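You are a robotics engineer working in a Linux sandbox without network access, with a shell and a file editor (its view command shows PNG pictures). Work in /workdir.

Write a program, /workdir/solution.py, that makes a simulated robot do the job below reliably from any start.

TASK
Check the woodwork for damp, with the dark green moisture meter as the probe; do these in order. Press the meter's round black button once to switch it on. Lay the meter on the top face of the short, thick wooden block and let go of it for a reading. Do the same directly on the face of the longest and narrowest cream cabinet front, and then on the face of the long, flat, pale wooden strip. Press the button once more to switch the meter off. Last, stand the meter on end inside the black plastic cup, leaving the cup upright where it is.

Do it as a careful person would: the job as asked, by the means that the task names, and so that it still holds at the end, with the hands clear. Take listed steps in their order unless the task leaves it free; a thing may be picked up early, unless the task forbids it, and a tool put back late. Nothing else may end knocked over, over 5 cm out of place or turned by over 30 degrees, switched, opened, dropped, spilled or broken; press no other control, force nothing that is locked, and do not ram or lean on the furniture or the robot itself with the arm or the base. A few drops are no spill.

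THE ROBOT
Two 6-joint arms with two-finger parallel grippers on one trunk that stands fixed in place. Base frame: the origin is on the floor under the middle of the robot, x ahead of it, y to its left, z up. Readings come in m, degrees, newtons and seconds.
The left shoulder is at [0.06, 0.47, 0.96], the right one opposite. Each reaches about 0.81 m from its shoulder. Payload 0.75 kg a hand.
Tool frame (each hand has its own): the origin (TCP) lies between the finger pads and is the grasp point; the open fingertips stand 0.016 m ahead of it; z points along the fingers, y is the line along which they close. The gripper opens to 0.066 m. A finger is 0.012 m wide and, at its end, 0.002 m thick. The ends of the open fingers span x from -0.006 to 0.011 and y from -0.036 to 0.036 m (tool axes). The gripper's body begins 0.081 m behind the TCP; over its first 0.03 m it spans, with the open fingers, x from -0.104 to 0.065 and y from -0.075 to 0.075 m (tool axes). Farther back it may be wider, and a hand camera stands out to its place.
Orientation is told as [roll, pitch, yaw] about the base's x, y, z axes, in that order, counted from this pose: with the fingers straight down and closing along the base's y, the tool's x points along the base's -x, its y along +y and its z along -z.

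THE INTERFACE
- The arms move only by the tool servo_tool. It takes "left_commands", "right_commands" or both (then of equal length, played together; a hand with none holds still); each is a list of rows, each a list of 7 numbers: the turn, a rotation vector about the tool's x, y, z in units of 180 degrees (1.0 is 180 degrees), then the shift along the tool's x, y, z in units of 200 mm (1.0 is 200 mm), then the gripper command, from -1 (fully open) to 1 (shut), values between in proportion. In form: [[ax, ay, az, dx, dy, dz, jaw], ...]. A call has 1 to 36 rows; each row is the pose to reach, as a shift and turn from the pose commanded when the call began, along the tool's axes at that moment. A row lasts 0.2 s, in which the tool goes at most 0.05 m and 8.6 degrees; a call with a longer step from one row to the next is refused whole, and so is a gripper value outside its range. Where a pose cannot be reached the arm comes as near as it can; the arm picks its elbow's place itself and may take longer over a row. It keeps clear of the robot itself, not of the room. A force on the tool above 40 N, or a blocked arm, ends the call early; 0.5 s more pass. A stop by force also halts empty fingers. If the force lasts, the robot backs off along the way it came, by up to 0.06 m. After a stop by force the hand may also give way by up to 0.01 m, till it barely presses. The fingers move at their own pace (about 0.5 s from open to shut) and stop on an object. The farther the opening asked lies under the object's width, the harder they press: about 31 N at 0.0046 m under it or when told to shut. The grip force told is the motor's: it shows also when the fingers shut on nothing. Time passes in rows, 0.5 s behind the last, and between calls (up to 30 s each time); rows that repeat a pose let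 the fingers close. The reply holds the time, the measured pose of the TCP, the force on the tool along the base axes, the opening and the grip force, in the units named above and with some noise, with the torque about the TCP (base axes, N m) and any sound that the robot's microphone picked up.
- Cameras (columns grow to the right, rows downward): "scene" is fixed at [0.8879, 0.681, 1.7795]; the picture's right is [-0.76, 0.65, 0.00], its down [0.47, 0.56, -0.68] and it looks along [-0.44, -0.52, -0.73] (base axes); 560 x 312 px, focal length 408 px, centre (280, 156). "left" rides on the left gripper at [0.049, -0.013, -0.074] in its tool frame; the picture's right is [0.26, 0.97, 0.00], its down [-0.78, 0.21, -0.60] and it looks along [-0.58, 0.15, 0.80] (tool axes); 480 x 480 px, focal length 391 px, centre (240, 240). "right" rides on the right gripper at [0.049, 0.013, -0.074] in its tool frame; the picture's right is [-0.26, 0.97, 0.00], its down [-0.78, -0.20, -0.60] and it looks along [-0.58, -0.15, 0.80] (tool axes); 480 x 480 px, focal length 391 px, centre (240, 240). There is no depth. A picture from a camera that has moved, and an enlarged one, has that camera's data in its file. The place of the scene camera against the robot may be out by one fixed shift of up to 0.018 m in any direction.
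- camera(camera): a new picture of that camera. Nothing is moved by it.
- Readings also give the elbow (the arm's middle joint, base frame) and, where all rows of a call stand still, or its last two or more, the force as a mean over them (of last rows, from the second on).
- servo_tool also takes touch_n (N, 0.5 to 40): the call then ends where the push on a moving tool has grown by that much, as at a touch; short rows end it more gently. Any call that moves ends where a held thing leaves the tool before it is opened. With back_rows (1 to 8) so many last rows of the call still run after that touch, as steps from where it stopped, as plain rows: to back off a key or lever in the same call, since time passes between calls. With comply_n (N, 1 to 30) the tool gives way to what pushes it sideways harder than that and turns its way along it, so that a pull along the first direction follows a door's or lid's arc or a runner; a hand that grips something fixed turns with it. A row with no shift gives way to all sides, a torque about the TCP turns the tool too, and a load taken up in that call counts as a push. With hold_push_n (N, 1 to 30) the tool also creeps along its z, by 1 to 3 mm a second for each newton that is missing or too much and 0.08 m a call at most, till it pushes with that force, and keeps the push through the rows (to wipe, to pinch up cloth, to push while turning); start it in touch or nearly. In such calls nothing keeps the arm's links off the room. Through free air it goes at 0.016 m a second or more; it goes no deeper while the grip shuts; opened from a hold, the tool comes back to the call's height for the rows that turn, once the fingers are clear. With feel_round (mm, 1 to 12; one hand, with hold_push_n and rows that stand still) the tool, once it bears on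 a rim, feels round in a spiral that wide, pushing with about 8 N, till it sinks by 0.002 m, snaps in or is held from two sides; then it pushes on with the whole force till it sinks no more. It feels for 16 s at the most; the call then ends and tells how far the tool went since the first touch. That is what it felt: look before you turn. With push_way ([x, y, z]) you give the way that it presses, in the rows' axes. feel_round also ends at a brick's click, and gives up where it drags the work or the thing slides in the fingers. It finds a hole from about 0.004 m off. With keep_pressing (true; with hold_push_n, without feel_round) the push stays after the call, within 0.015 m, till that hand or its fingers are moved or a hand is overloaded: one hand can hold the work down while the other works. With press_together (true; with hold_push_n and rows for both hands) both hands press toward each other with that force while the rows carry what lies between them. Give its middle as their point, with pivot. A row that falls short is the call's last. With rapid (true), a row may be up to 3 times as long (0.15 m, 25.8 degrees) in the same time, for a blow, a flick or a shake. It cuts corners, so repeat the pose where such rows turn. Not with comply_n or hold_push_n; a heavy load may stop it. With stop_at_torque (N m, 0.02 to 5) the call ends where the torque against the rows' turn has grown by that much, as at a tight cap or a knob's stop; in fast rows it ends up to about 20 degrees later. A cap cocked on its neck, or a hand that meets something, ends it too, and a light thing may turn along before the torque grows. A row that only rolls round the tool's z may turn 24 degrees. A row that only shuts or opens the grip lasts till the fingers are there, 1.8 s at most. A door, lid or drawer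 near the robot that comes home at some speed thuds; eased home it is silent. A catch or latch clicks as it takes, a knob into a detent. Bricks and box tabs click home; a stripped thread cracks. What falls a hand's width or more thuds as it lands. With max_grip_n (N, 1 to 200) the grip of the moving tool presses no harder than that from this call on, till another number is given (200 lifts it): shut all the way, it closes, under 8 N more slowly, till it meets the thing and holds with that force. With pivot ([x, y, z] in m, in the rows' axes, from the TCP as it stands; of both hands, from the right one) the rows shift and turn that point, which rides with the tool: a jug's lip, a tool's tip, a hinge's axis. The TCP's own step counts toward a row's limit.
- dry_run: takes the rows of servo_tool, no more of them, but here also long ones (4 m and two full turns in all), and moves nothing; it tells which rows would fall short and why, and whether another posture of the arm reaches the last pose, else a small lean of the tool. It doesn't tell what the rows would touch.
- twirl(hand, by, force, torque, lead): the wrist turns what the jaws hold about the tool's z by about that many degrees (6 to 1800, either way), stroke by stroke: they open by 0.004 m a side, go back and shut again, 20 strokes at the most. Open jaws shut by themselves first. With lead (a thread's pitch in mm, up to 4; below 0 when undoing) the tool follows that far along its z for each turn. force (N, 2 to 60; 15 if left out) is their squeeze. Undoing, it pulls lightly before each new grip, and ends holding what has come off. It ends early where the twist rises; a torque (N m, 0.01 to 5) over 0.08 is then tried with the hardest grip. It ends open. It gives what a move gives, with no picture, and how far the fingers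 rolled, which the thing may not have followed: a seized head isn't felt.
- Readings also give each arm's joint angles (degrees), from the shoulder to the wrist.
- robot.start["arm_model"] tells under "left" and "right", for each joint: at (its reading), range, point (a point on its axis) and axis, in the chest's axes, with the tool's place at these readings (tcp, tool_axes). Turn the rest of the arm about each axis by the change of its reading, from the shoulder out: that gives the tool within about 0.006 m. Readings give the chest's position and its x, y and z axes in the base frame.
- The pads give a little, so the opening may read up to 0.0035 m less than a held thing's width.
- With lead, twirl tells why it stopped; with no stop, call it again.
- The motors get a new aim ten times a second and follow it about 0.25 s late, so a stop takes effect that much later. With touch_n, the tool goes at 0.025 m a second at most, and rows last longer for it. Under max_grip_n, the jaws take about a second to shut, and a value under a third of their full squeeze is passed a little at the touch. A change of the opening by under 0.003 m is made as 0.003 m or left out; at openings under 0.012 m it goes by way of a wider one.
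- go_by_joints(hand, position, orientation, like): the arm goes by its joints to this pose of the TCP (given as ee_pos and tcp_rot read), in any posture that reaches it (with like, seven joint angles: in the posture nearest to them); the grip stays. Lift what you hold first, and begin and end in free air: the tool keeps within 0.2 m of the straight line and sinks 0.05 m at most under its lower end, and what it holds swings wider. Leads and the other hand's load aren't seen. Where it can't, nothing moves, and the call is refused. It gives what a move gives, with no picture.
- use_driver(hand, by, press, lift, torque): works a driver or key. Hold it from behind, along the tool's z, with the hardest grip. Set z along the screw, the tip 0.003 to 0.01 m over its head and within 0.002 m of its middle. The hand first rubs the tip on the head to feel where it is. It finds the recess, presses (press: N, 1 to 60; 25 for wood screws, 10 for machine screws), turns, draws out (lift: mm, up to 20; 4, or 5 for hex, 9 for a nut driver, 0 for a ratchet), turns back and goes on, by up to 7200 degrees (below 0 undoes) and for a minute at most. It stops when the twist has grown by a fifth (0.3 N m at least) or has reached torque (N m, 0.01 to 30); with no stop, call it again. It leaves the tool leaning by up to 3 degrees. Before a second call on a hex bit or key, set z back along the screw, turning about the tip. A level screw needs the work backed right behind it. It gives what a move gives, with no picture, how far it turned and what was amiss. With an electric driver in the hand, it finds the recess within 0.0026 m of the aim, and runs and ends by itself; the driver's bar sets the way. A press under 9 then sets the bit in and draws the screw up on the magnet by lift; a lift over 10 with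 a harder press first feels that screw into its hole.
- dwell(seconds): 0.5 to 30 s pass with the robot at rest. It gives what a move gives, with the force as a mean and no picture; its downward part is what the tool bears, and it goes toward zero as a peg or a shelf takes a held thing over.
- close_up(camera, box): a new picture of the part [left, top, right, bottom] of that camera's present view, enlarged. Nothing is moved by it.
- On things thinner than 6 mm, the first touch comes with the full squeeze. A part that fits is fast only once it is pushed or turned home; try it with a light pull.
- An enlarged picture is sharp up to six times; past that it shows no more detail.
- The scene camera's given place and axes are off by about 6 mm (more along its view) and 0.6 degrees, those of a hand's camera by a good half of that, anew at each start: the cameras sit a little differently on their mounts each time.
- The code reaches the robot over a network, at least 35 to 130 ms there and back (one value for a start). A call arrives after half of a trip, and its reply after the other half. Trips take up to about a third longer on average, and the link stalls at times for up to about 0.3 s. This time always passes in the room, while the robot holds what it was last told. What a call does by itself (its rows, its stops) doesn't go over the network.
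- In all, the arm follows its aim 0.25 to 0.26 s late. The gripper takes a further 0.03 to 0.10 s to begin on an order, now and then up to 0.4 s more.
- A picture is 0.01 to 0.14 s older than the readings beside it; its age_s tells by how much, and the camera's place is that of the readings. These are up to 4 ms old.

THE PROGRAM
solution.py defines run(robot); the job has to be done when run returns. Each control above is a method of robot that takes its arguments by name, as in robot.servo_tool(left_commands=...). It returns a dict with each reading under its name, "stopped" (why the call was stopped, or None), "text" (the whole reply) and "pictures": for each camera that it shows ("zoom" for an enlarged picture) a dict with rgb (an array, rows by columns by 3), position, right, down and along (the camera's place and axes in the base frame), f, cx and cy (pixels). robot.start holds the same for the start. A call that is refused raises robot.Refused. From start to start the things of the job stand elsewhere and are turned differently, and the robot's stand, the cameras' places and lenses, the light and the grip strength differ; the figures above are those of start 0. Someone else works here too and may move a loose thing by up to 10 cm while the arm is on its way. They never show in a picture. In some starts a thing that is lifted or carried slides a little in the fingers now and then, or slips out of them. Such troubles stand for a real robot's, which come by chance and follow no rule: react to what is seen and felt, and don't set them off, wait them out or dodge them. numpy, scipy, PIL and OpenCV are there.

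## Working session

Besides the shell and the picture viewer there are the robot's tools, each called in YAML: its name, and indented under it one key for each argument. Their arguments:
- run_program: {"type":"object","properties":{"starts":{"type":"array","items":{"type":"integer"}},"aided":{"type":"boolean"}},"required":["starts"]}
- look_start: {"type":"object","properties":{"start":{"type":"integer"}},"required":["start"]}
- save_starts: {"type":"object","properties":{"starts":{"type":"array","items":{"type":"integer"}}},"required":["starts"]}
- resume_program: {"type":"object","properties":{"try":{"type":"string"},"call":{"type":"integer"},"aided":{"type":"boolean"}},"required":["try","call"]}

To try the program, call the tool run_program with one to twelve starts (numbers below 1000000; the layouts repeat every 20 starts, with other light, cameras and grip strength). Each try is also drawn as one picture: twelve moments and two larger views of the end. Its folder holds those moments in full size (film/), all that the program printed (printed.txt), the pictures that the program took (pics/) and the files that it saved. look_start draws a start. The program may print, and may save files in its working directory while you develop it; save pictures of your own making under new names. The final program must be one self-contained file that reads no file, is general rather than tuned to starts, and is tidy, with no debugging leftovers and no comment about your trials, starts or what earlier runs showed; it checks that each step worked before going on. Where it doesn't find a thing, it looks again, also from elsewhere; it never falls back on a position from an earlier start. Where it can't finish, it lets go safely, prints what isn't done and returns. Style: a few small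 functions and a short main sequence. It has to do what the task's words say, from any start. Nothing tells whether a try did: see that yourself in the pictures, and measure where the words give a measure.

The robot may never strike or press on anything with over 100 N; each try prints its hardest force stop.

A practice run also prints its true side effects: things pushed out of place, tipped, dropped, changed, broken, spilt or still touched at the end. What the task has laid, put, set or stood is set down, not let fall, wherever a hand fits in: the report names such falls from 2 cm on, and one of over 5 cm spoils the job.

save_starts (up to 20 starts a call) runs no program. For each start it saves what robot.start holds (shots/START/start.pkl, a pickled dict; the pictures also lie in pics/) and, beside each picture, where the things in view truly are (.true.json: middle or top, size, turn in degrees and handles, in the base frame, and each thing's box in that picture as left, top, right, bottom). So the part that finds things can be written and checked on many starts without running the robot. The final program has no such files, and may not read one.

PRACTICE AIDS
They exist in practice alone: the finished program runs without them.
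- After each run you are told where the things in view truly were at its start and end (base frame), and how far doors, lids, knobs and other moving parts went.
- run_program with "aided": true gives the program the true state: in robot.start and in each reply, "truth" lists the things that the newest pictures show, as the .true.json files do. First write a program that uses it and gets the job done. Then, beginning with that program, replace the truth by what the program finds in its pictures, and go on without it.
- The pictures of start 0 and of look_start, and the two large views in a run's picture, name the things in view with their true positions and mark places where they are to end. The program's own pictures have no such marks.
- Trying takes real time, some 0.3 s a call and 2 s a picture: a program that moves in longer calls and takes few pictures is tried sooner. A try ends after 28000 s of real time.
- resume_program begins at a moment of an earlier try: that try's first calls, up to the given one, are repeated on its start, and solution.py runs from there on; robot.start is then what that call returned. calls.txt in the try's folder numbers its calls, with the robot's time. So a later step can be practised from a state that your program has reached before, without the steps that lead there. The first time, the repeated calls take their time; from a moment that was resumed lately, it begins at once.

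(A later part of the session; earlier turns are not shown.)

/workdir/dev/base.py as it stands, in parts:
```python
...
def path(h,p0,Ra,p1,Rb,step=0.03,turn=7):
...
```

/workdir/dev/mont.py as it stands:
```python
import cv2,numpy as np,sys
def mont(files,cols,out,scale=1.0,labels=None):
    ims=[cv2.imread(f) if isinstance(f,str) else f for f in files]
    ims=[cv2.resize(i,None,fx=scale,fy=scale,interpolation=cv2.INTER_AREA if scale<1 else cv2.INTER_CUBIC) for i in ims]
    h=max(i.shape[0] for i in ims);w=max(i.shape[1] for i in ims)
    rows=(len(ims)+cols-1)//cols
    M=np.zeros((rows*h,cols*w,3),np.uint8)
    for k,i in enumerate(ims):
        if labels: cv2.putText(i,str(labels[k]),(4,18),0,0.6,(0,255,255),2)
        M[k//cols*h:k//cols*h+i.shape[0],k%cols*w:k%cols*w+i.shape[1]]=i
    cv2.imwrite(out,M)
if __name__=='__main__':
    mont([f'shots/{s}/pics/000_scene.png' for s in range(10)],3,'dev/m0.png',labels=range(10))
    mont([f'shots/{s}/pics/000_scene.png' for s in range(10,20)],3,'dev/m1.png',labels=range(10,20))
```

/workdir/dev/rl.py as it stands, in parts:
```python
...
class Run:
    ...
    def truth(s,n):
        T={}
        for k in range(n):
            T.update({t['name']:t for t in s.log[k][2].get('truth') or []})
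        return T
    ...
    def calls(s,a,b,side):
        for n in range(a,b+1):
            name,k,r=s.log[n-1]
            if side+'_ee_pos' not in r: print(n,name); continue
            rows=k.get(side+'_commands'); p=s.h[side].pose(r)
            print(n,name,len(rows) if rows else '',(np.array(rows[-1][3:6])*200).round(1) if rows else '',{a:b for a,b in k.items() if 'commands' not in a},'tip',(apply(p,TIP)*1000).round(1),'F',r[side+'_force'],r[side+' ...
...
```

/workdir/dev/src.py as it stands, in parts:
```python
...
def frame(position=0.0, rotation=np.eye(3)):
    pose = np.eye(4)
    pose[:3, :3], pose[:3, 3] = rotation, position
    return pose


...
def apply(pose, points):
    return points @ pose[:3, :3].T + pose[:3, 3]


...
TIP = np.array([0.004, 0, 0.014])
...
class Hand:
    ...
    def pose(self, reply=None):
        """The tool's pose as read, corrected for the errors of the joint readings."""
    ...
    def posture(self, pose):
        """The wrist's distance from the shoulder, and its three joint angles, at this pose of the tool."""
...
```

run_program:
  starts: [35,23,42,44,49,50,52,59]
  aided: true

```text
start 35: the program ran to its end; ended at 449 s after 260 calls; force stops 0; side effects: none; picture: runs/012_start35/film.png
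truly, at the start (base frame, m): moisture meter button middle [0.4, -0.264, 0.889], slid to -0.0 (shut 0.0, open 0.004); moisture meter middle [0.413, -0.258, 0.871], turned -63.0 degrees; glued corner block middle [0.703, -0.21, 0.877], turned -174.0 degrees; narrow cabinet front middle [0.405, 0.228, 0.848], turned 88.0 degrees; maple stile middle [0.418, 0.081, 0.859], turned 89.0 degrees; black plastic cup middle [0.555, -0.128, 0.887], turned 90.0 degrees; right hinge arm middle [0.317, -0.289, 0.89], turned to -0.0 degrees (shut 0.0, open 80.0); short cabinet front middle [0.471, 0.142, 0.829], turned 89.0 degrees
truly, at the end (base frame, m): moisture meter button middle [0.535, -0.131, 0.917], slid to -0.0 (shut 0.0, open 0.004); moisture meter middle [0.552, -0.128, 0.903], turned 102.0 degrees; glued corner block middle [0.702, -0.21, 0.877], turned -174.0 degrees; narrow cabinet front middle [0.405, 0.228, 0.848], turned 88.0 degrees; maple stile middle [0.418, 0.081, 0.859], turned 89.0 degrees; black plastic cup middle [0.551, -0.128, 0.887], turned 100.0 degrees; right hinge arm middle [0.316, -0.29, 0.89], turned to -0.0 degrees (shut 0.0, open 80.0); left hinge arm middle [0.321, -0.671, 0.89], turned to -0.0 degrees (shut 0.0, open 80.0); plain cabinet front middle [0.526, -0.505, 0.829], turned 89.0 degrees; hinged cabinet front middle [0.553, -0.485, 0.85], turned 91.0 degrees
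truly, parts that move: moisture meter button slides from 0 (shut) to 4 (open) mm: -0 at the start, -0 to 4 on the way, -0 at the end; right hinge arm turns from 0 (shut) to 80 (open) degrees: -0 at the start, -0 to -0 on the way, -0 at the end; left hinge arm turns from 0 (shut) to 80 (open) degrees: -0 at the start, -0 to -0 on the way, -0 at the end
[111 208s] MISHAP the fingers do not get down beside the meter

start 23: the program ran to its end; ended at 415 s after 243 calls; force stops 0; side effects: none; picture: runs/012_start23/film.png
truly, at the start (base frame, m): moisture meter button middle [0.606, -0.287, 0.889], slid to -0.0 (shut 0.0, open 0.004); moisture meter middle [0.62, -0.289, 0.871], turned -97.0 degrees; glued corner block middle [0.73, -0.3, 0.877], turned -94.0 degrees; narrow cabinet front middle [0.455, 0.178, 0.848], turned 88.0 degrees; maple stile middle [0.468, 0.031, 0.859], turned 89.0 degrees; black plastic cup middle [0.605, -0.178, 0.887], turned 90.0 degrees; left hinge arm middle [0.371, -0.72, 0.89], turned to -0.0 degrees (shut 0.0, open 80.0); short cabinet front middle [0.521, 0.092, 0.829], turned 89.0 degrees
truly, at the end (base frame, m): moisture meter button middle [0.591, -0.204, 0.917], slid to -0.0 (shut 0.0, open 0.004); moisture meter middle [0.6, -0.189, 0.903], turned 148.0 degrees; glued corner block middle [0.73, -0.3, 0.877], turned -94.0 degrees; narrow cabinet front middle [0.455, 0.178, 0.848], turned 88.0 degrees; maple stile middle [0.468, 0.031, 0.859], turned 89.0 degrees; black plastic cup middle [0.6, -0.189, 0.887], turned 88.0 degrees; right hinge arm middle [0.367, -0.339, 0.89], turned to -0.0 degrees (shut 0.0, open 80.0); left hinge arm middle [0.371, -0.72, 0.89], turned to -0.0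 degrees (shut 0.0, open 80.0)
truly, parts that move: moisture meter button slides from 0 (shut) to 4 (open) mm: -0 at the start, -0 to 3.8 on the way, -0 at the end; left hinge arm turns from 0 (shut) to 80 (open) degrees: -0 at the start, -0 to -0 on the way, -0 at the end; right hinge arm turns from 0 (shut) to 80 (open) degrees: -0 at the start, -0 to -0 on the way, -0 at the end

start 42: the program ran to its end; ended at 576 s after 337 calls; force stops 0; side effects: black cup tipped; black cup was pushed out of place; picture: runs/012_start42/film.png
truly, at the start (base frame, m): moisture meter button middle [0.598, -0.352, 0.889], slid to -0.0 (shut 0.0, open 0.004); moisture meter middle [0.584, -0.352, 0.871], turned 89.0 degrees; glued corner block middle [0.731, -0.353, 0.877], turned -73.0 degrees; narrow cabinet front middle [0.405, 0.128, 0.848], turned 88.0 degrees; maple stile middle [0.418, -0.02, 0.859], turned 89.0 degrees; black plastic cup middle [0.555, -0.229, 0.887], turned 90.0 degrees; right hinge arm middle [0.316, -0.389, 0.89], turned to -0.0 degrees (shut 0.0, open 80.0)
truly, at the end (base frame, m): moisture meter button middle [0.416, 0.015, 0.9], slid to -0.0 (shut 0.0, open 0.004); moisture meter middle [0.416, 0.001, 0.882], turned 179.0 degrees; glued corner block middle [0.731, -0.353, 0.877], turned -73.0 degrees; narrow cabinet front middle [0.405, 0.128, 0.848], turned 88.0 degrees; maple stile middle [0.418, -0.02, 0.859], turned 89.0 degrees; black plastic cup middle [1.063, -0.375, 0.858], turned -71.0 degrees; right hinge arm middle [0.316, -0.389, 0.89], turned to -0.0 degrees (shut 0.0, open 80.0); left hinge arm middle [0.32, -0.77, 0.89], turned to -0.0 degrees (shut 0.0, open 80.0); hinged cabinet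 front middle [0.553, -0.585, 0.85], turned 91.0 degrees; plain cabinet front middle [0.526, -0.605, 0.829], turned 89.0 degrees
truly, parts that move: moisture meter button slides from 0 (shut) to 4 (open) mm: -0 at the start, -0 to 4 on the way, -0 at the end; right hinge arm turns from 0 (shut) to 80 (open) degrees: -0 at the start, -0 to -0 on the way, -0 at the end; left hinge arm turns from 0 (shut) to 80 (open) degrees: -0 at the start, -0 to -0 on the way, -0 at the end
[228 380s] MISHAP the cup is not to be found
[249 418s] MISHAP the cup is not to be found
[271 457s] MISHAP the cup is not to be found
[292 495s] MISHAP the cup is not to be found
[313 532s] MISHAP the cup is not to be found
[335 571s] MISHAP the cup is not to be found
Stopped: the cup is not to be found. Not done: standing the meter in the cup.

start 44: the program ran to its end; ended at 453 s after 261 calls; force stops 0; side effects: none; picture: runs/012_start44/film.png
truly, at the start (base frame, m): moisture meter button middle [0.596, -0.361, 0.889], slid to -0.0 (shut 0.0, open 0.004); moisture meter middle [0.582, -0.356, 0.871], turned 70.0 degrees; glued corner block middle [0.727, -0.327, 0.877], turned 4.0 degrees; narrow cabinet front middle [0.405, 0.128, 0.848], turned 88.0 degrees; maple stile middle [0.418, -0.019, 0.859], turned 89.0 degrees; black plastic cup middle [0.555, -0.228, 0.887], turned 90.0 degrees; right hinge arm middle [0.317, -0.389, 0.89], turned to -0.0 degrees (shut 0.0, open 80.0); hinged cabinet front middle [0.553, -0.585, 0.85], turned 91.0 degrees
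truly, at the end (base frame, m): moisture meter button middle [0.544, -0.22, 0.889], slid to -0.0 (shut 0.0, open 0.004); moisture meter middle [0.556, -0.234, 0.903], turned -140.0 degrees; glued corner block middle [0.727, -0.327, 0.877], turned 4.0 degrees; narrow cabinet front middle [0.405, 0.128, 0.848], turned 88.0 degrees; maple stile middle [0.418, -0.019, 0.859], turned 89.0 degrees; black plastic cup middle [0.556, -0.233, 0.887], turned 92.0 degrees; right hinge arm middle [0.317, -0.389, 0.89], turned to -0.0 degrees (shut 0.0, open 80.0); left hinge arm middle [0.321, -0.77, 0.89], turned to -0.0 degrees (shut 0.0, open 80.0); hinged cabinet front middle [0.553, -0.585, 0.85], turned 91.0 degrees; plain cabinet front middle [0.526, -0.605, 0.829], turned 89.0 degrees
truly, parts that move: moisture meter button slides from 0 (shut) to 4 (open) mm: -0 at the start, -0 to 4 on the way, -0 at the end; right hinge arm turns from 0 (shut) to 80 (open) degrees: -0 at the start, -0 to -0 on the way, -0 at the end; left hinge arm turns from 0 (shut) to 80 (open) degrees: -0 at the start, -0 to -0 on the way, -0 at the end
[170 302s] MISHAP the meter slipped from the fingers

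start 49: the program ran to its end; ended at 553 s after 308 calls; force stops 0; side effects: none; picture: runs/012_start49/film.png
truly, at the start (base frame, m): moisture meter button middle [0.452, -0.257, 0.889], slid to -0.0 (shut 0.0, open 0.004); moisture meter middle [0.466, -0.253, 0.871], turned -72.0 degrees; glued corner block middle [0.695, -0.244, 0.877], turned 128.0 degrees; narrow cabinet front middle [0.405, 0.228, 0.848], turned 88.0 degrees; maple stile middle [0.418, 0.08, 0.859], turned 89.0 degrees; black plastic cup middle [0.555, -0.129, 0.887], turned 90.0 degrees; right hinge arm middle [0.316, -0.289, 0.89], turned to -0.0 degrees (shut 0.0, open 80.0); short cabinet front middle [0.471, 0.142, 0.829], turned 89.0 degrees
truly, at the end (base frame, m): moisture meter button middle [0.539, -0.127, 0.917], slid to -0.0 (shut 0.0, open 0.004); moisture meter middle [0.557, -0.125, 0.903], turned 95.0 degrees; glued corner block middle [0.695, -0.244, 0.877], turned 128.0 degrees; narrow cabinet front middle [0.405, 0.228, 0.848], turned 88.0 degrees; maple stile middle [0.418, 0.075, 0.859], turned 88.0 degrees; black plastic cup middle [0.556, -0.125, 0.887], turned 95.0 degrees; right hinge arm middle [0.316, -0.289, 0.89], turned to -0.0 degrees (shut 0.0, open 80.0); left hinge arm middle [0.32, -0.67, 0.89], turned to -0.0 degrees (shut 0.0, open 80.0); plain cabinet front middle [0.526, -0.505, 0.829], turned 89.0 degrees; hinged cabinet front middle [0.553, -0.485, 0.85], turned 91.0 degrees
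truly, parts that move: moisture meter button slides from 0 (shut) to 4 (open) mm: -0 at the start, -0 to 4 on the way, -0 at the end; right hinge arm turns from 0 (shut) to 80 (open) degrees: -0 at the start, -0 to -0 on the way, -0 at the end; left hinge arm turns from 0 (shut) to 80 (open) degrees: -0 at the start, -0 to -0 on the way, -0 at the end
[229 409s] MISHAP the cup does not show under the meter
[264 470s] MISHAP the cup does not show under the meter

start 50: the program ran to its end; ended at 501 s after 266 calls; force stops 0; side effects: none; picture: runs/012_start50/film.png
truly, at the start (base frame, m): moisture meter button middle [0.438, -0.228, 0.889], slid to -0.0 (shut 0.0, open 0.004); moisture meter middle [0.452, -0.232, 0.871], turned -108.0 degrees; glued corner block middle [0.744, -0.269, 0.877], turned 25.0 degrees; narrow cabinet front middle [0.455, 0.228, 0.848], turned 88.0 degrees; maple stile middle [0.468, 0.08, 0.859], turned 89.0 degrees; black plastic cup middle [0.605, -0.129, 0.887], turned 90.0 degrees; right hinge arm middle [0.366, -0.289, 0.89], turned to -0.0 degrees (shut 0.0, open 80.0); short cabinet front middle [0.521, 0.142, 0.829], turned 89.0 degrees
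truly, at the end (base frame, m): moisture meter button middle [0.592, -0.126, 0.917], slid to -0.0 (shut 0.0, open 0.004); moisture meter middle [0.61, -0.126, 0.903], turned 91.0 degrees; glued corner block middle [0.744, -0.269, 0.877], turned 25.0 degrees; narrow cabinet front middle [0.455, 0.228, 0.848], turned 88.0 degrees; maple stile middle [0.468, 0.081, 0.859], turned 89.0 degrees; black plastic cup middle [0.609, -0.126, 0.887], turned 91.0 degrees; right hinge arm middle [0.366, -0.289, 0.89], turned to -0.0 degrees (shut 0.0, open 80.0); left hinge arm middle [0.37, -0.67, 0.89], turned to -0.0 degrees (shut 0.0, open 80.0)
truly, parts that move: moisture meter button slides from 0 (shut) to 4 (open) mm: -0 at the start, -0 to 4 on the way, -0 at the end; right hinge arm turns from 0 (shut) to 80 (open) degrees: -0 at the start, -0 to -0 on the way, -0 at the end; left hinge arm turns from 0 (shut) to 80 (open) degrees: -0 at the start, -0 to -0 on the way, -0 at the end
[127 257s] MISHAP the meter does not lie well on the cabinet front

start 52: the program ran to its end; ended at 501 s after 314 calls; force stops 5, the hardest at 40 N; side effects: none; picture: runs/012_start52/film.png
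truly, at the start (base frame, m): moisture meter button middle [0.423, -0.27, 0.889], slid to -0.0 (shut 0.0, open 0.004); moisture meter middle [0.409, -0.273, 0.871], turned 103.0 degrees; glued corner block middle [0.723, -0.332, 0.877], turned 4.0 degrees; narrow cabinet front middle [0.405, 0.178, 0.848], turned 88.0 degrees; maple stile middle [0.418, 0.03, 0.859], turned 89.0 degrees; black plastic cup middle [0.555, -0.179, 0.887], turned 90.0 degrees; right hinge arm middle [0.316, -0.339, 0.89], turned to -0.0 degrees (shut 0.0, open 80.0); hinged cabinet front middle [0.553, -0.535, 0.85], turned 91.0 degrees
truly, at the end (base frame, m): moisture meter button middle [0.718, -0.33, 0.927], slid to -0.0 (shut 0.0, open 0.004); moisture meter middle [0.704, -0.331, 0.909], turned 92.0 degrees; glued corner block middle [0.723, -0.332, 0.877], turned 4.0 degrees; narrow cabinet front middle [0.405, 0.178, 0.848], turned 88.0 degrees; maple stile middle [0.418, 0.03, 0.859], turned 89.0 degrees; black plastic cup middle [0.555, -0.179, 0.887], turned 90.0 degrees; right hinge arm middle [0.316, -0.339, 0.89], turned to -0.0 degrees (shut 0.0, open 80.0); left hinge arm middle [0.32, -0.72, 0.89], turned to -0.0 degrees (shut 0.0, open 80.0); plain cabinet front middle [0.526, -0.555, 0.829], turned 89.0 degrees; hinged cabinet front middle [0.553, -0.535, 0.85], turned 91.0 degrees
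truly, parts that move: moisture meter button slides from 0 (shut) to 4 (open) mm: -0 at the start, -0 to 4 on the way, -0 at the end; right hinge arm turns from 0 (shut) to 80 (open) degrees: -0 at the start, -0 to -0 on the way, -0 at the end; left hinge arm turns from 0 (shut) to 80 (open) degrees: -0 at the start, -0 to -0 on the way, -0 at the end
[91 175s] MISHAP the arm was stopped on its way
[131 235s] MISHAP the meter did not come to rest where it should
[169 293s] MISHAP the arm was stopped on its way
[217 358s] MISHAP the meter did not come to rest where it should
[263 423s] MISHAP the meter did not come to rest where it should
[303 481s] MISHAP the arm was stopped on its way
Stopped: the arm was stopped on its way. Not done: the reading on the block, the reading on the cabinet front, the reading on its panel, the reading on the strip, switching the meter off, standing the meter in the cup.

start 59: the program ran to its end; ended at 489 s after 284 calls; force stops 0; side effects: none; picture: runs/012_start59/film.png
truly, at the start (base frame, m): moisture meter button middle [0.522, -0.256, 0.889], slid to -0.0 (shut 0.0, open 0.004); moisture meter middle [0.536, -0.256, 0.871], turned -90.0 degrees; glued corner block middle [0.754, -0.274, 0.877], turned -171.0 degrees; narrow cabinet front middle [0.405, 0.228, 0.848], turned 88.0 degrees; maple stile middle [0.418, 0.081, 0.859], turned 89.0 degrees; black plastic cup middle [0.555, -0.128, 0.887], turned 90.0 degrees; right hinge arm middle [0.317, -0.289, 0.89], turned to -0.0 degrees (shut 0.0, open 80.0)
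truly, at the end (base frame, m): moisture meter button middle [0.539, -0.131, 0.917], slid to -0.0 (shut 0.0, open 0.004); moisture meter middle [0.556, -0.132, 0.903], turned 89.0 degrees; glued corner block middle [0.754, -0.274, 0.877], turned -171.0 degrees; narrow cabinet front middle [0.405, 0.228, 0.848], turned 88.0 degrees; maple stile middle [0.418, 0.081, 0.859], turned 89.0 degrees; black plastic cup middle [0.556, -0.132, 0.887], turned 91.0 degrees; right hinge arm middle [0.317, -0.289, 0.89], turned to -0.0 degrees (shut 0.0, open 80.0); left hinge arm middle [0.321, -0.67, 0.89], turned to -0.0 degrees (shut 0.0, open 80.0); plain cabinet front middle [0.526, -0.505, 0.829], turned 89.0 degrees; hinged cabinet front middle [0.553, -0.485, 0.85], turned 91.0 degrees
truly, parts that move: moisture meter button slides from 0 (shut) to 4 (open) mm: -0 at the start, -0 to 4 on the way, -0 at the end; right hinge arm turns from 0 (shut) to 80 (open) degrees: -0 at the start, -0 to -0 on the way, -0 at the end; left hinge arm turns from 0 (shut) to 80 (open) degrees: -0 at the start, -0 to -0 on the way, -0 at the end
[62 143s] MISHAP the display did not change
[82 172s] MISHAP the display did not change
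```

```bash
cd /workdir; cut -c1-170 runs/012_start42/notes.txt | head -75; python3 - <<'E'
import sys; sys.path.insert(0,'dev')
from rl import *
r=Run('012_start42'); last=None
for n,(name,k,o) in enumerate(r.log,1):
    for t in o.get('truth') or []:
        if t['name']=='black plastic cup' and (last is None or norm(np.subtract(t['centre'],last))>.002): last=t['centre']; print(n,name,last,t.get('tilt'))
E
```

```text
[0 0s] == finding the things
[23 35s] cal left 375 [  6.   2.  -3. -16.  15.  42.  -3.  -0.  -0.]
[23 35s] rec strip [0.83]
[23 35s]     strip q 0.83 at [ 0.415 -0.021  0.86 ] yaw 88 err [-2.7 -1.3  1.3] -0.7 tilt 0
[23 35s]     cabinet front q 0.78 at [0.403 0.125 0.85 ] yaw 88 err [-2.  -2.8  2.2] 0.1 tilt 0
[46 78s] cal right 417 [-25.   3.  -3.  67.  19.   2.  -3.   3.  -0.]
[46 78s] rec meter [0.7]
[46 78s]     meter q 0.70 at [ 0.581 -0.35   0.865] yaw -0 err [-3.1  2.  -6.2] 0.5 tilt 0
[46 78s] rec block [0.74]
[46 78s]     block q 0.64 at [ 0.73  -0.351  0.869] yaw 107 err [-0.8  1.6 -7.8] 0.2 tilt 0
[46 78s] rec block [0.28 0.49 0.74 0.64 0.46]
[46 78s]     block q 0.93 at [ 0.729 -0.352  0.875] yaw 107 err [-2.5  0.9 -2.4] 0.1 tilt 0
[46 78s] rec cup [0.58]
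[46 78s]     cup q 0.37 at [ 0.547 -0.234  0.897] yaw -171 err [-8.4 -5.2 10.1] 8.9 tilt 0
[46 78s] rec cup [0.55 0.7  0.58 0.45 0.32]
[46 78s]     cup q 0.74 at [ 0.551 -0.227  0.885] yaw 0 err [-4.   2.4 -2. ] 0.3 tilt 0
[46 78s] == switching the meter on
[50 105s] rec meter [0.69]
[50 105s]     meter q 0.80 at [ 0.58  -0.35   0.865] yaw -1 err [-3.6  2.3 -6.2] 0.2 tilt 0
[50 105s] display 0.94
[53 112s]     meter q 0.90 at [ 0.582 -0.351  0.863] yaw 0 err [-1.9  0.9 -7.6] 1.0 tilt 0
[58 121s] heard click
[58 121s] press [-0.6 -0.3  3.6] click [-8.3, -2.3, -1.7]
[63 128s] rec meter [0.71]
[63 128s]     meter q 0.83 at [ 0.579 -0.35   0.863] yaw -1 err [-4.   1.7 -7.5] 0.2 tilt 0
[63 128s] display 0.27
[63 128s] == the reading on the block
[65 130s] rec meter [0.73]
[65 130s]     meter q 0.79 at [ 0.579 -0.35   0.864] yaw -1 err [-3.9  1.5 -7.5] 0.1 tilt 0
[68 134s] rec block [0.82]
[68 134s]     block q 0.97 at [ 0.728 -0.352  0.875] yaw 107 err [-3.3  1.4 -2.2] 0.1 tilt 0
[69 134s] plan right block 13.3 lean 26 tip [-0.024  0.     0.013] posture [ 0.58 -4.71 62.19 10.79]
[72 140s]     meter q 0.79 at [ 0.581 -0.351  0.869] yaw -1 err [-2.3  0.8 -2.1] -0.2 tilt 0
[76 146s] pre [ 0.4 -0.8  2.2]
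[77 148s] sink 1 [-1.4 -1.7  2.4] False [2.1, 0.5, 5.5]
[77 148s] at [ 0.2 -1.7 -2.8] 2.4
[78 149s] width 0.0543
[83 155s] watch block 0.75 0.75 [ 4. -4.]
[85 156s] hold 0.89 [-0.5  1.   1. ] [ 0.3 -0.4  0.6]
[85 156s]     meter q 0.89 at [ 0.731 -0.35   0.937] yaw 3 err [-4.2  1.6 -1.9] -0.1 tilt 1
[92 165s] sink 2 [0.4 2.3 0.3] True [18.3, 3.3, 4.2]
[97 173s]     meter q 0.76 at [ 0.73  -0.35   0.905] yaw 2 err [-1.9  0.5 -3.7] -0.7 tilt 0
[97 173s] laid [ 2.4  2.1 -1.5]
[97 173s] == the reading on the cabinet front
[101 180s] rec meter [0.67]
[101 180s]     meter q 0.72 at [ 0.729 -0.349  0.905] yaw 2 err [-2.5  1.4 -3.7] -1.0 tilt 0
[101 180s] plan right cabinet front 80.5 lean 26 tip [-0.024  0.     0.013] posture [  0.45  20.92  41.04 -45.72]
[104 185s]     meter q 0.71 at [ 0.73  -0.35   0.905] yaw 2 err [-1.9  0.4 -3.6] -0.5 tilt 0
[110 192s] pre [ 0.   0.7 -0.6]
[114 196s] sink 4 [ 0.4 -1.3  1. ] True [20.7, 5.5, 3.8]
[114 196s] at [-0.7 -1.3 -0.8] 1.0
[115 198s] width 0.0543
[123 210s] hold 0.88 [-1.3  0.9  1.9] [0.5 0.3 0.5]
[123 210s]     meter q 0.88 at [0.313 0.006 0.899] yaw 89 err [-3.6  3.  -1.4] 0.5 tilt 1
[125 214s] sink 1 [ 3.   2.9 -2.6] False [0.8, 1.6, 13.5]
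[130 222s]     meter q 0.90 at [0.316 0.013 0.868] yaw 87 err [-2.1  5.1 -3.1] -0.2 tilt 0
[130 222s] laid [ 4.3  5.  -4.7]
[131 227s] == the reading on its panel
[134 232s] rec meter [0.56]
[134 232s]     meter q 0.58 at [0.316 0.006 0.868] yaw 86 err [-2.5 -1.6 -3. ] -1.2 tilt 0
[134 232s] rec meter [0.41 0.5  0.56 0.48 0.4 ]
[134 232s]     meter q 0.74 at [0.315 0.005 0.864] yaw 86 err [-3.  -2.7 -7. ] -0.9 tilt 0
[134 232s] plan left cabinet front 2.5 lean 0 tip [0.    0.    0.013] posture [ 0.45 -0.   63.12 53.99]
[137 239s]     meter q 0.84 at [0.316 0.009 0.872] yaw 86 err [-2.2  0.7  1. ] -0.7 tilt 0
[139 242s] pre [-0.5 -0.9  1.3]
[140 244s] sink 1 [ 0.8 -0.2  2.6] False [-1.7, 0.1, 4.5]
[140 244s] at [-0.2  0.8 -2.6] 2.6
[141 246s] width 0.0543
[147 253s] hold 0.92 [-1.3  0.1 -1. ] [-0.   0.5  0.5]
[147 253s]     meter q 0.92 at [0.407 0.206 0.89 ] yaw 88 err [-1.9 -0.3 -0.3] -0.6 tilt 0
[151 258s] sink 1 [ 1.6 -2.7 -1.9] True [-5.2, 3.2, -2.8]
[156 266s]     meter q 0.83 at [0.408 0.202 0.861] yaw 88 err [-2.1 -1.1 -1.9] -0.4 tilt 0
[156 266s] laid [ 2.3 -3.3 -3.5]
[156 266s] == the reading on the strip
[159 270s] rec meter [0.6]
1 servo_tool [0.555, -0.229, 0.887] 0
118 servo_tool [0.926, -0.213, 0.858] 85
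119 servo_tool [1.04, -0.333, 0.858] 85
120 servo_tool [1.063, -0.375, 0.858] 85
```

View /workdir/runs/012_start42/film.png

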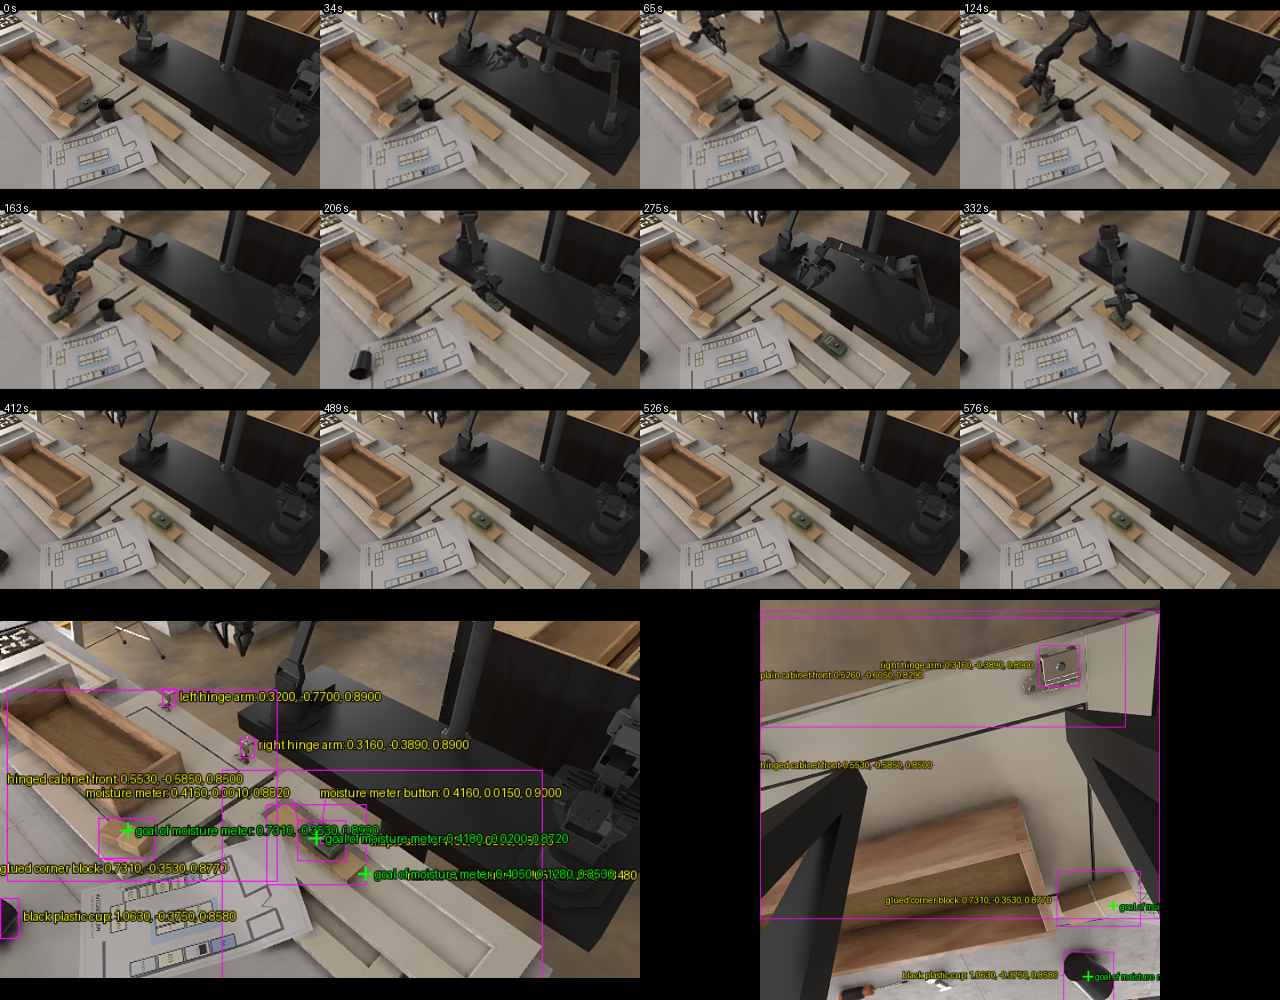

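```bash
cd /workdir; cat > /tmp/a.py <<'E'
import sys; sys.path.insert(0,'dev')
from rl import *
r=Run('012_start42'); r.calls(114,122,'right')
for n in range(115,121): print(r.truth(n)['moisture meter']['centre'],r.truth(n)['moisture meter']['tilt'], r.log[n-1][2]['t'])
h=r.h['right']; p=h.pose(r.log[116][2])
for row in r.log[117][1]['right_commands']:
    q=p@frame(np.array(row[3:6])*.2,Rotation.from_rotvec(np.array(row[:3])*np.pi).as_matrix()); print(apply(q,TIP).round(3),np.round(h.posture(q),2), q[:3,0].round(2))
print()
r=Run('012_start52'); r.calls(80,95,'right'); r.calls(120,132,'right')
E
python3 /tmp/a.py | cut -c1-230; cut -c1-170 runs/012_start52/notes.txt | sed -n 22,62p
```

```text
114 servo_tool 2 [3.5 0.2 5.6] {'touch_n': 12} tip [ 706.5 -351.9  906.5] F [20.7, 5.5, 3.8] 0.066 stopped in row 2 (right hand): the force on the tool changed by as muc 
115 servo_tool 5 [0. 0. 0.] {} tip [ 706.8 -352.4  905.6] F [16.3, 4.1, 1.4] 0.0543  
116 servo_tool 4 [-27.6  -0.1 -55.7] {} tip [ 703.6 -350.1  978.7] F [-27.5, -7.1, -8.5] 0.0543  
117 servo_tool 1 [ 2.  -2.5 11.3] {} tip [ 705.5 -350.1  967.8] F [-25.7, -6.2, -7.3] 0.0543  
118 servo_tool 26 [ 339.1  348.9 -166.8] {} tip [314.8 -24.6 926.6] F [-2.3, -3.7, -3.3] 0.0543  
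119 servo_tool 3 [-22.8   5.8 -35. ] {} tip [306.6 -14.7 958.8] F [1.3, 0.8, -9.8] 0.0543  
120 servo_tool 4 [27.  -4.4 54.8] {} tip [316.7 -11.5 920.9] F [0.1, 2.4, 5.2] 0.0543  
121 servo_tool 2 [13.9  6.2 18.4] {} tip [313.4 -15.8 897.2] F [1.7, 2.0, 3.8] 0.0543  
122 dwell   {'seconds': 0.5} tip [313.2 -16.  896.7] F [1.0, 0.6, 2.6] 0.0543  
[0.732, -0.352, 0.909] 0 197.6
[0.729, -0.35, 0.983] 1 199.2
[0.731, -0.35, 0.971] 0 199.9
[0.319, -0.005, 0.928] 4 205.7
[0.31, 0.004, 0.961] 1 206.9
[0.32, 0.007, 0.925] 3 208.3
[ 0.69  -0.337  0.968] [ 0.59 -3.77 73.08  7.53] [-0.9  -0.09 -0.43]
[ 0.675 -0.325  0.968] [ 0.58 -3.12 70.68  5.68] [-0.9  -0.15 -0.41]
[ 0.66  -0.312  0.968] [ 0.58 -2.44 68.98  3.84] [-0.89 -0.2  -0.4 ]
[ 0.644 -0.299  0.968] [ 0.57 -1.73 67.68  2.  ] [-0.89 -0.24 -0.39]
[ 0.629 -0.286  0.968] [ 0.56 -0.99 66.63  0.15] [-0.88 -0.29 -0.38]
[ 0.614 -0.273  0.968] [ 0.55 -0.24 65.77 -1.69] [-0.86 -0.34 -0.37]
[ 0.599 -0.26   0.968] [ 0.55  0.54 65.04 -3.54] [-0.85 -0.39 -0.36]
[ 0.583 -0.247  0.968] [ 0.54  1.32 64.41 -5.38] [-0.83 -0.44 -0.36]
[ 0.568 -0.235  0.968] [ 0.53  2.13 63.85 -7.23] [-0.8  -0.48 -0.35]
[ 0.553 -0.222  0.968] [ 0.53  2.94 63.34 -9.07] [-0.78 -0.53 -0.35]
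[ 0.538 -0.209  0.968] [  0.52   3.77  62.88 -10.92] [-0.75 -0.57 -0.34]
[ 0.522 -0.196  0.968] [  0.51   4.61  62.44 -12.76] [-0.72 -0.61 -0.34]
[ 0.507 -0.183  0.968] [  0.51   5.45  62.01 -14.61] [-0.68 -0.65 -0.34]
[ 0.492 -0.17   0.968] [  0.5    6.3   61.59 -16.45] [-0.64 -0.69 -0.34]
[ 0.477 -0.157  0.968] [  0.5    7.15  61.17 -18.29] [-0.6  -0.72 -0.34]
[ 0.462 -0.145  0.968] [  0.5    8.01  60.75 -20.14] [-0.56 -0.75 -0.35]
[ 0.447 -0.132  0.968] [  0.49   8.87  60.3  -21.98] [-0.51 -0.78 -0.35]
[ 0.432 -0.119  0.968] [  0.49   9.73  59.84 -23.83] [-0.47 -0.81 -0.36]
[ 0.416 -0.106  0.968] [  0.49  10.59  59.36 -25.67] [-0.42 -0.83 -0.37]
[ 0.401 -0.093  0.968] [  0.49  11.44  58.86 -27.52] [-0.36 -0.85 -0.37]
[ 0.386 -0.08   0.968] [  0.48  12.3   58.33 -29.36] [-0.31 -0.87 -0.38]
[ 0.371 -0.067  0.968] [  0.48  13.14  57.78 -31.21] [-0.26 -0.88 -0.39]
[ 0.356 -0.054  0.968] [  0.48  13.98  57.2  -33.05] [-0.2  -0.89 -0.41]
[ 0.341 -0.041  0.968] [  0.48  14.81  56.59 -34.9 ] [-0.15 -0.9  -0.42]
[ 0.326 -0.028  0.968] [  0.48  15.63  55.97 -36.74] [-0.09 -0.9  -0.43]
[ 0.311 -0.015  0.968] [  0.48  16.44  55.32 -38.58] [-0.04 -0.9  -0.44]

80 servo_tool 3 [-17.3  -0.4 -46.9] {} tip [ 377.9 -278.2  898.9] F [1.2, 0.9, -12.3] 0.0546  
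81 servo_tool 2 [-12.9  -0.7 -16. ] {} tip [ 383.2 -275.5  917.3] F [1.3, 1.5, -12.3] 0.0546  
82 servo_tool 16 [-267.  -119.1   81.3] {} tip [ 681.3 -323.7  970.5] F [-22.9, -6.1, -6.4] 0.0546  
83 servo_tool 2 [12.4 -4.6 35.9] {} tip [ 684.2 -331.1  933.2] F [-8.8, -3.7, 0.3] 0.0546  
84 camera
85 dwell   {'seconds': 0.5} tip [ 684.2 -331.2  933. ] F [-5.9, -2.3, 1.5] 0.0546  
86 camera
87 servo_tool 2 [ 5.6  3.2 13.8] {} tip [ 685.6 -330.1  905.4] F [25.6, 8.0, 6.4] 0.0546  
88 servo_tool 2 [ -2.4   1.1 -12.6] {} tip [ 682.5 -329.2  905.5] F [22.8, 6.3, 0.1] 0.0546  
89 servo_tool 2 [ -5.4   0.9 -11.5] {} tip [ 683.  -325.9  916.4] F [-6.5, -1.8, -8.0] 0.0546  
90 servo_tool 1 [-2.2 -1.9 -1. ] {} tip [ 682.6 -326.2  911.3] F [35.1, 12.1, -1.0] 0.0546  
91 servo_tool 1 [-4.2 -1.7 -5.7] {} tip [ 682.5 -326.7  906.5] F [20.8, 5.7, 2.5] 0.0546 stopped in row 1 (right hand): the force on the tool passed its limit  
92 servo_tool 2 [ -4.3  -2.6 -23.3] {} tip [ 676.2 -328.3  921.8] F [-7.8, -3.8, -8.6] 0.0546  
93 servo_tool 15 [ 275.6  -13.8 -101.5] {} tip [ 394.1 -265.9  913.9] F [13.2, 10.6, -2.0] 0.0546  
94 servo_tool 1 [  1.6  -8.7 -17.2] {} tip [ 385.7 -269.8  930.3] F [11.7, 11.1, -1.4] 0.0546  
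95 servo_tool 3 [13.1 -3.9 38.2] {} tip [ 391.3 -274.8  904.2] F [0.7, 1.8, 6.8] 0.0546  
120 servo_tool 4 [-20.6  -0.4 -56.3] {} tip [ 384.  -278.2  908.1] F [1.3, 0.0, -10.7] 0.0546  
121 servo_tool 2 [-12.8   0.  -16.3] {} tip [ 389.9 -276.6  926.8] F [2.3, 0.1, -11.2] 0.0546  
122 servo_tool 15 [-258.8 -112.    89.2] {} tip [ 679.3 -321.9  965.3] F [-28.4, -7.5, -7.1] 0.0546  
123 servo_tool 2 [ 8.8 -5.2 31.8] {} tip [ 684.5 -328.6  933.7] F [-11.4, -4.4, -0.8] 0.0543  
124 camera
125 dwell   {'seconds': 0.5} tip [ 685.  -328.8  933.2] F [-12.0, -3.8, -1.4] 0.0543  
126 camera
127 servo_tool 4 [ 27.3 -14.1   2.9] {} tip [ 658.  -333.2  907.4] F [29.7, 9.3, 2.5] 0.0546  
128 servo_tool 2 [ -1.1  -4.2 -13.9] {} tip [ 651.6 -336.5  910. ] F [0.0, 0.1, -9.4] 0.0543  
129 servo_tool 2 [ -5.5   0.1 -10.5] {} tip [ 654.2 -336.2  920.9] F [-1.7, -0.1, -8.9] 0.0543  
130 servo_tool 9 [-2.9  2.8 26.7] {'touch_n': 12} tip [ 657.2 -337.9  927.9] F [17.2, 4.4, 3.8] 0.0543 stopped in row 4 (right hand): the force on the tool changed by as muc 
131 servo_tool 9 [ 2.   3.8 33. ] {'touch_n': 12} tip [ 657.7 -337.7  922.9] F [17.9, 4.2, 3.6] 0.0543 stopped in row 3 (right hand): the force on the tool changed by as muc 
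132 servo_tool 2 [  0.5  -2.2 -20.3] {} tip [ 651.1 -337.3  936.4] F [-13.9, -4.4, -8.7] 0.0543  
[57 128s] heard click
[57 128s] press [1.  0.2 2.5] click [-6.0, -3.2, -0.9]
[62 134s] rec meter [0.54]
[62 134s]     meter q 0.77 at [ 0.406 -0.27   0.864] yaw 13 err [-1.8  3.4 -7. ] -0.1 tilt 0
[62 134s] display 0.04
[62 134s] == the reading on the block
[64 136s] rec meter [0.54]
[64 136s]     meter q 0.75 at [ 0.406 -0.27   0.864] yaw 13 err [-2.   3.3 -7.1] -0.0 tilt 0
[68 143s] rec block [0.74]
[68 143s]     block q 0.86 at [ 0.719 -0.331  0.875] yaw 3 err [-4.1  1.  -1.9] -0.8 tilt 0
[69 143s] plan right block 28.7 lean 20 tip [-0.024  0.     0.013] posture [ 0.59 -9.46 75.3  28.69]
[73 151s]     meter q 0.86 at [ 0.406 -0.269  0.868] yaw 13 err [-1.6  3.5 -3.1] 0.4 tilt 0
[77 156s] pre [-0.3  1.   0.5]
[78 158s] sink 1 [ 2.9 -1.6  0.5] False [1.4, 0.3, 7.7]
[78 158s] at [-2.5 -2.2  0.4] 0.5
[79 160s] width 0.0546
[84 167s] watch block 0.59 0.59 [0. 0.]
[86 169s] hold 0.79 [-2.2  0.8  3.3] [ 0.5 -0.2  1.1]
[86 169s]     meter q 0.79 at [ 0.703 -0.335  0.936] yaw -11 err [-1.9  2.1  0.8] 0.0 tilt 0
[91 175s] STOP stopped in row 1 (right hand): the force on the tool passed its limit at 40 N (the readings are from
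[91 175s] MISHAP the arm was stopped on its way
[97 185s] sink 1 [ 5.5 -0.   2.6] True [0.2, -2.5, -2.1]
[105 198s] rec meter [0.53]
[105 198s]     meter q 0.70 at [ 0.412 -0.27   0.868] yaw 12 err [-5.   2.9 -3.2] 0.3 tilt 0
[108 202s] rec block [0.74]
[108 202s]     block q 0.96 at [ 0.72  -0.331  0.875] yaw 3 err [-3.3  1.1 -1.7] -0.9 tilt 0
[109 202s] plan right block 22.6 lean 20 tip [-0.024  0.     0.013] posture [ 0.59 -9.46 75.69 28.66]
[113 210s]     meter q 0.83 at [ 0.415 -0.27   0.868] yaw 12 err [-2.2  3.2 -3.3] 0.1 tilt 0
[117 216s] pre [-1.   0.1  0.8]
[118 218s] sink 1 [ 0.5 -1.3  0. ] False [1.8, -0.1, 7.9]
[118 218s] at [-0.2 -1.4  0. ] 0.0
[119 219s] width 0.0546
[124 227s] watch block 0.6 0.6 [-4.  0.]
[126 228s] hold 0.69 [-5.   0.7  2.7] [-0.1 -8.9  0.2]
[126 228s]     meter q 0.69 at [ 0.702 -0.332  0.936] yaw -12 err [-6.4  4.3 -0.2] -0.9 tilt 0
[131 235s] sink 2 [-30.5  -9.   15.6] True [17.9, 4.2, 3.6]
[131 235s] MISHAP the meter did not come to rest where it should
[137 246s] sink 1 [ 5.4 -0.2 -0.3] True [-2.2, -1.4, -1.4]
[145 258s] rec meter [0.53]
[145 258s]     meter q 0.71 at [ 0.425 -0.269  0.867] yaw 12 err [-4.7  2.7 -3.6] 0.1 tilt 0
[148 263s] rec block [0.73]
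```

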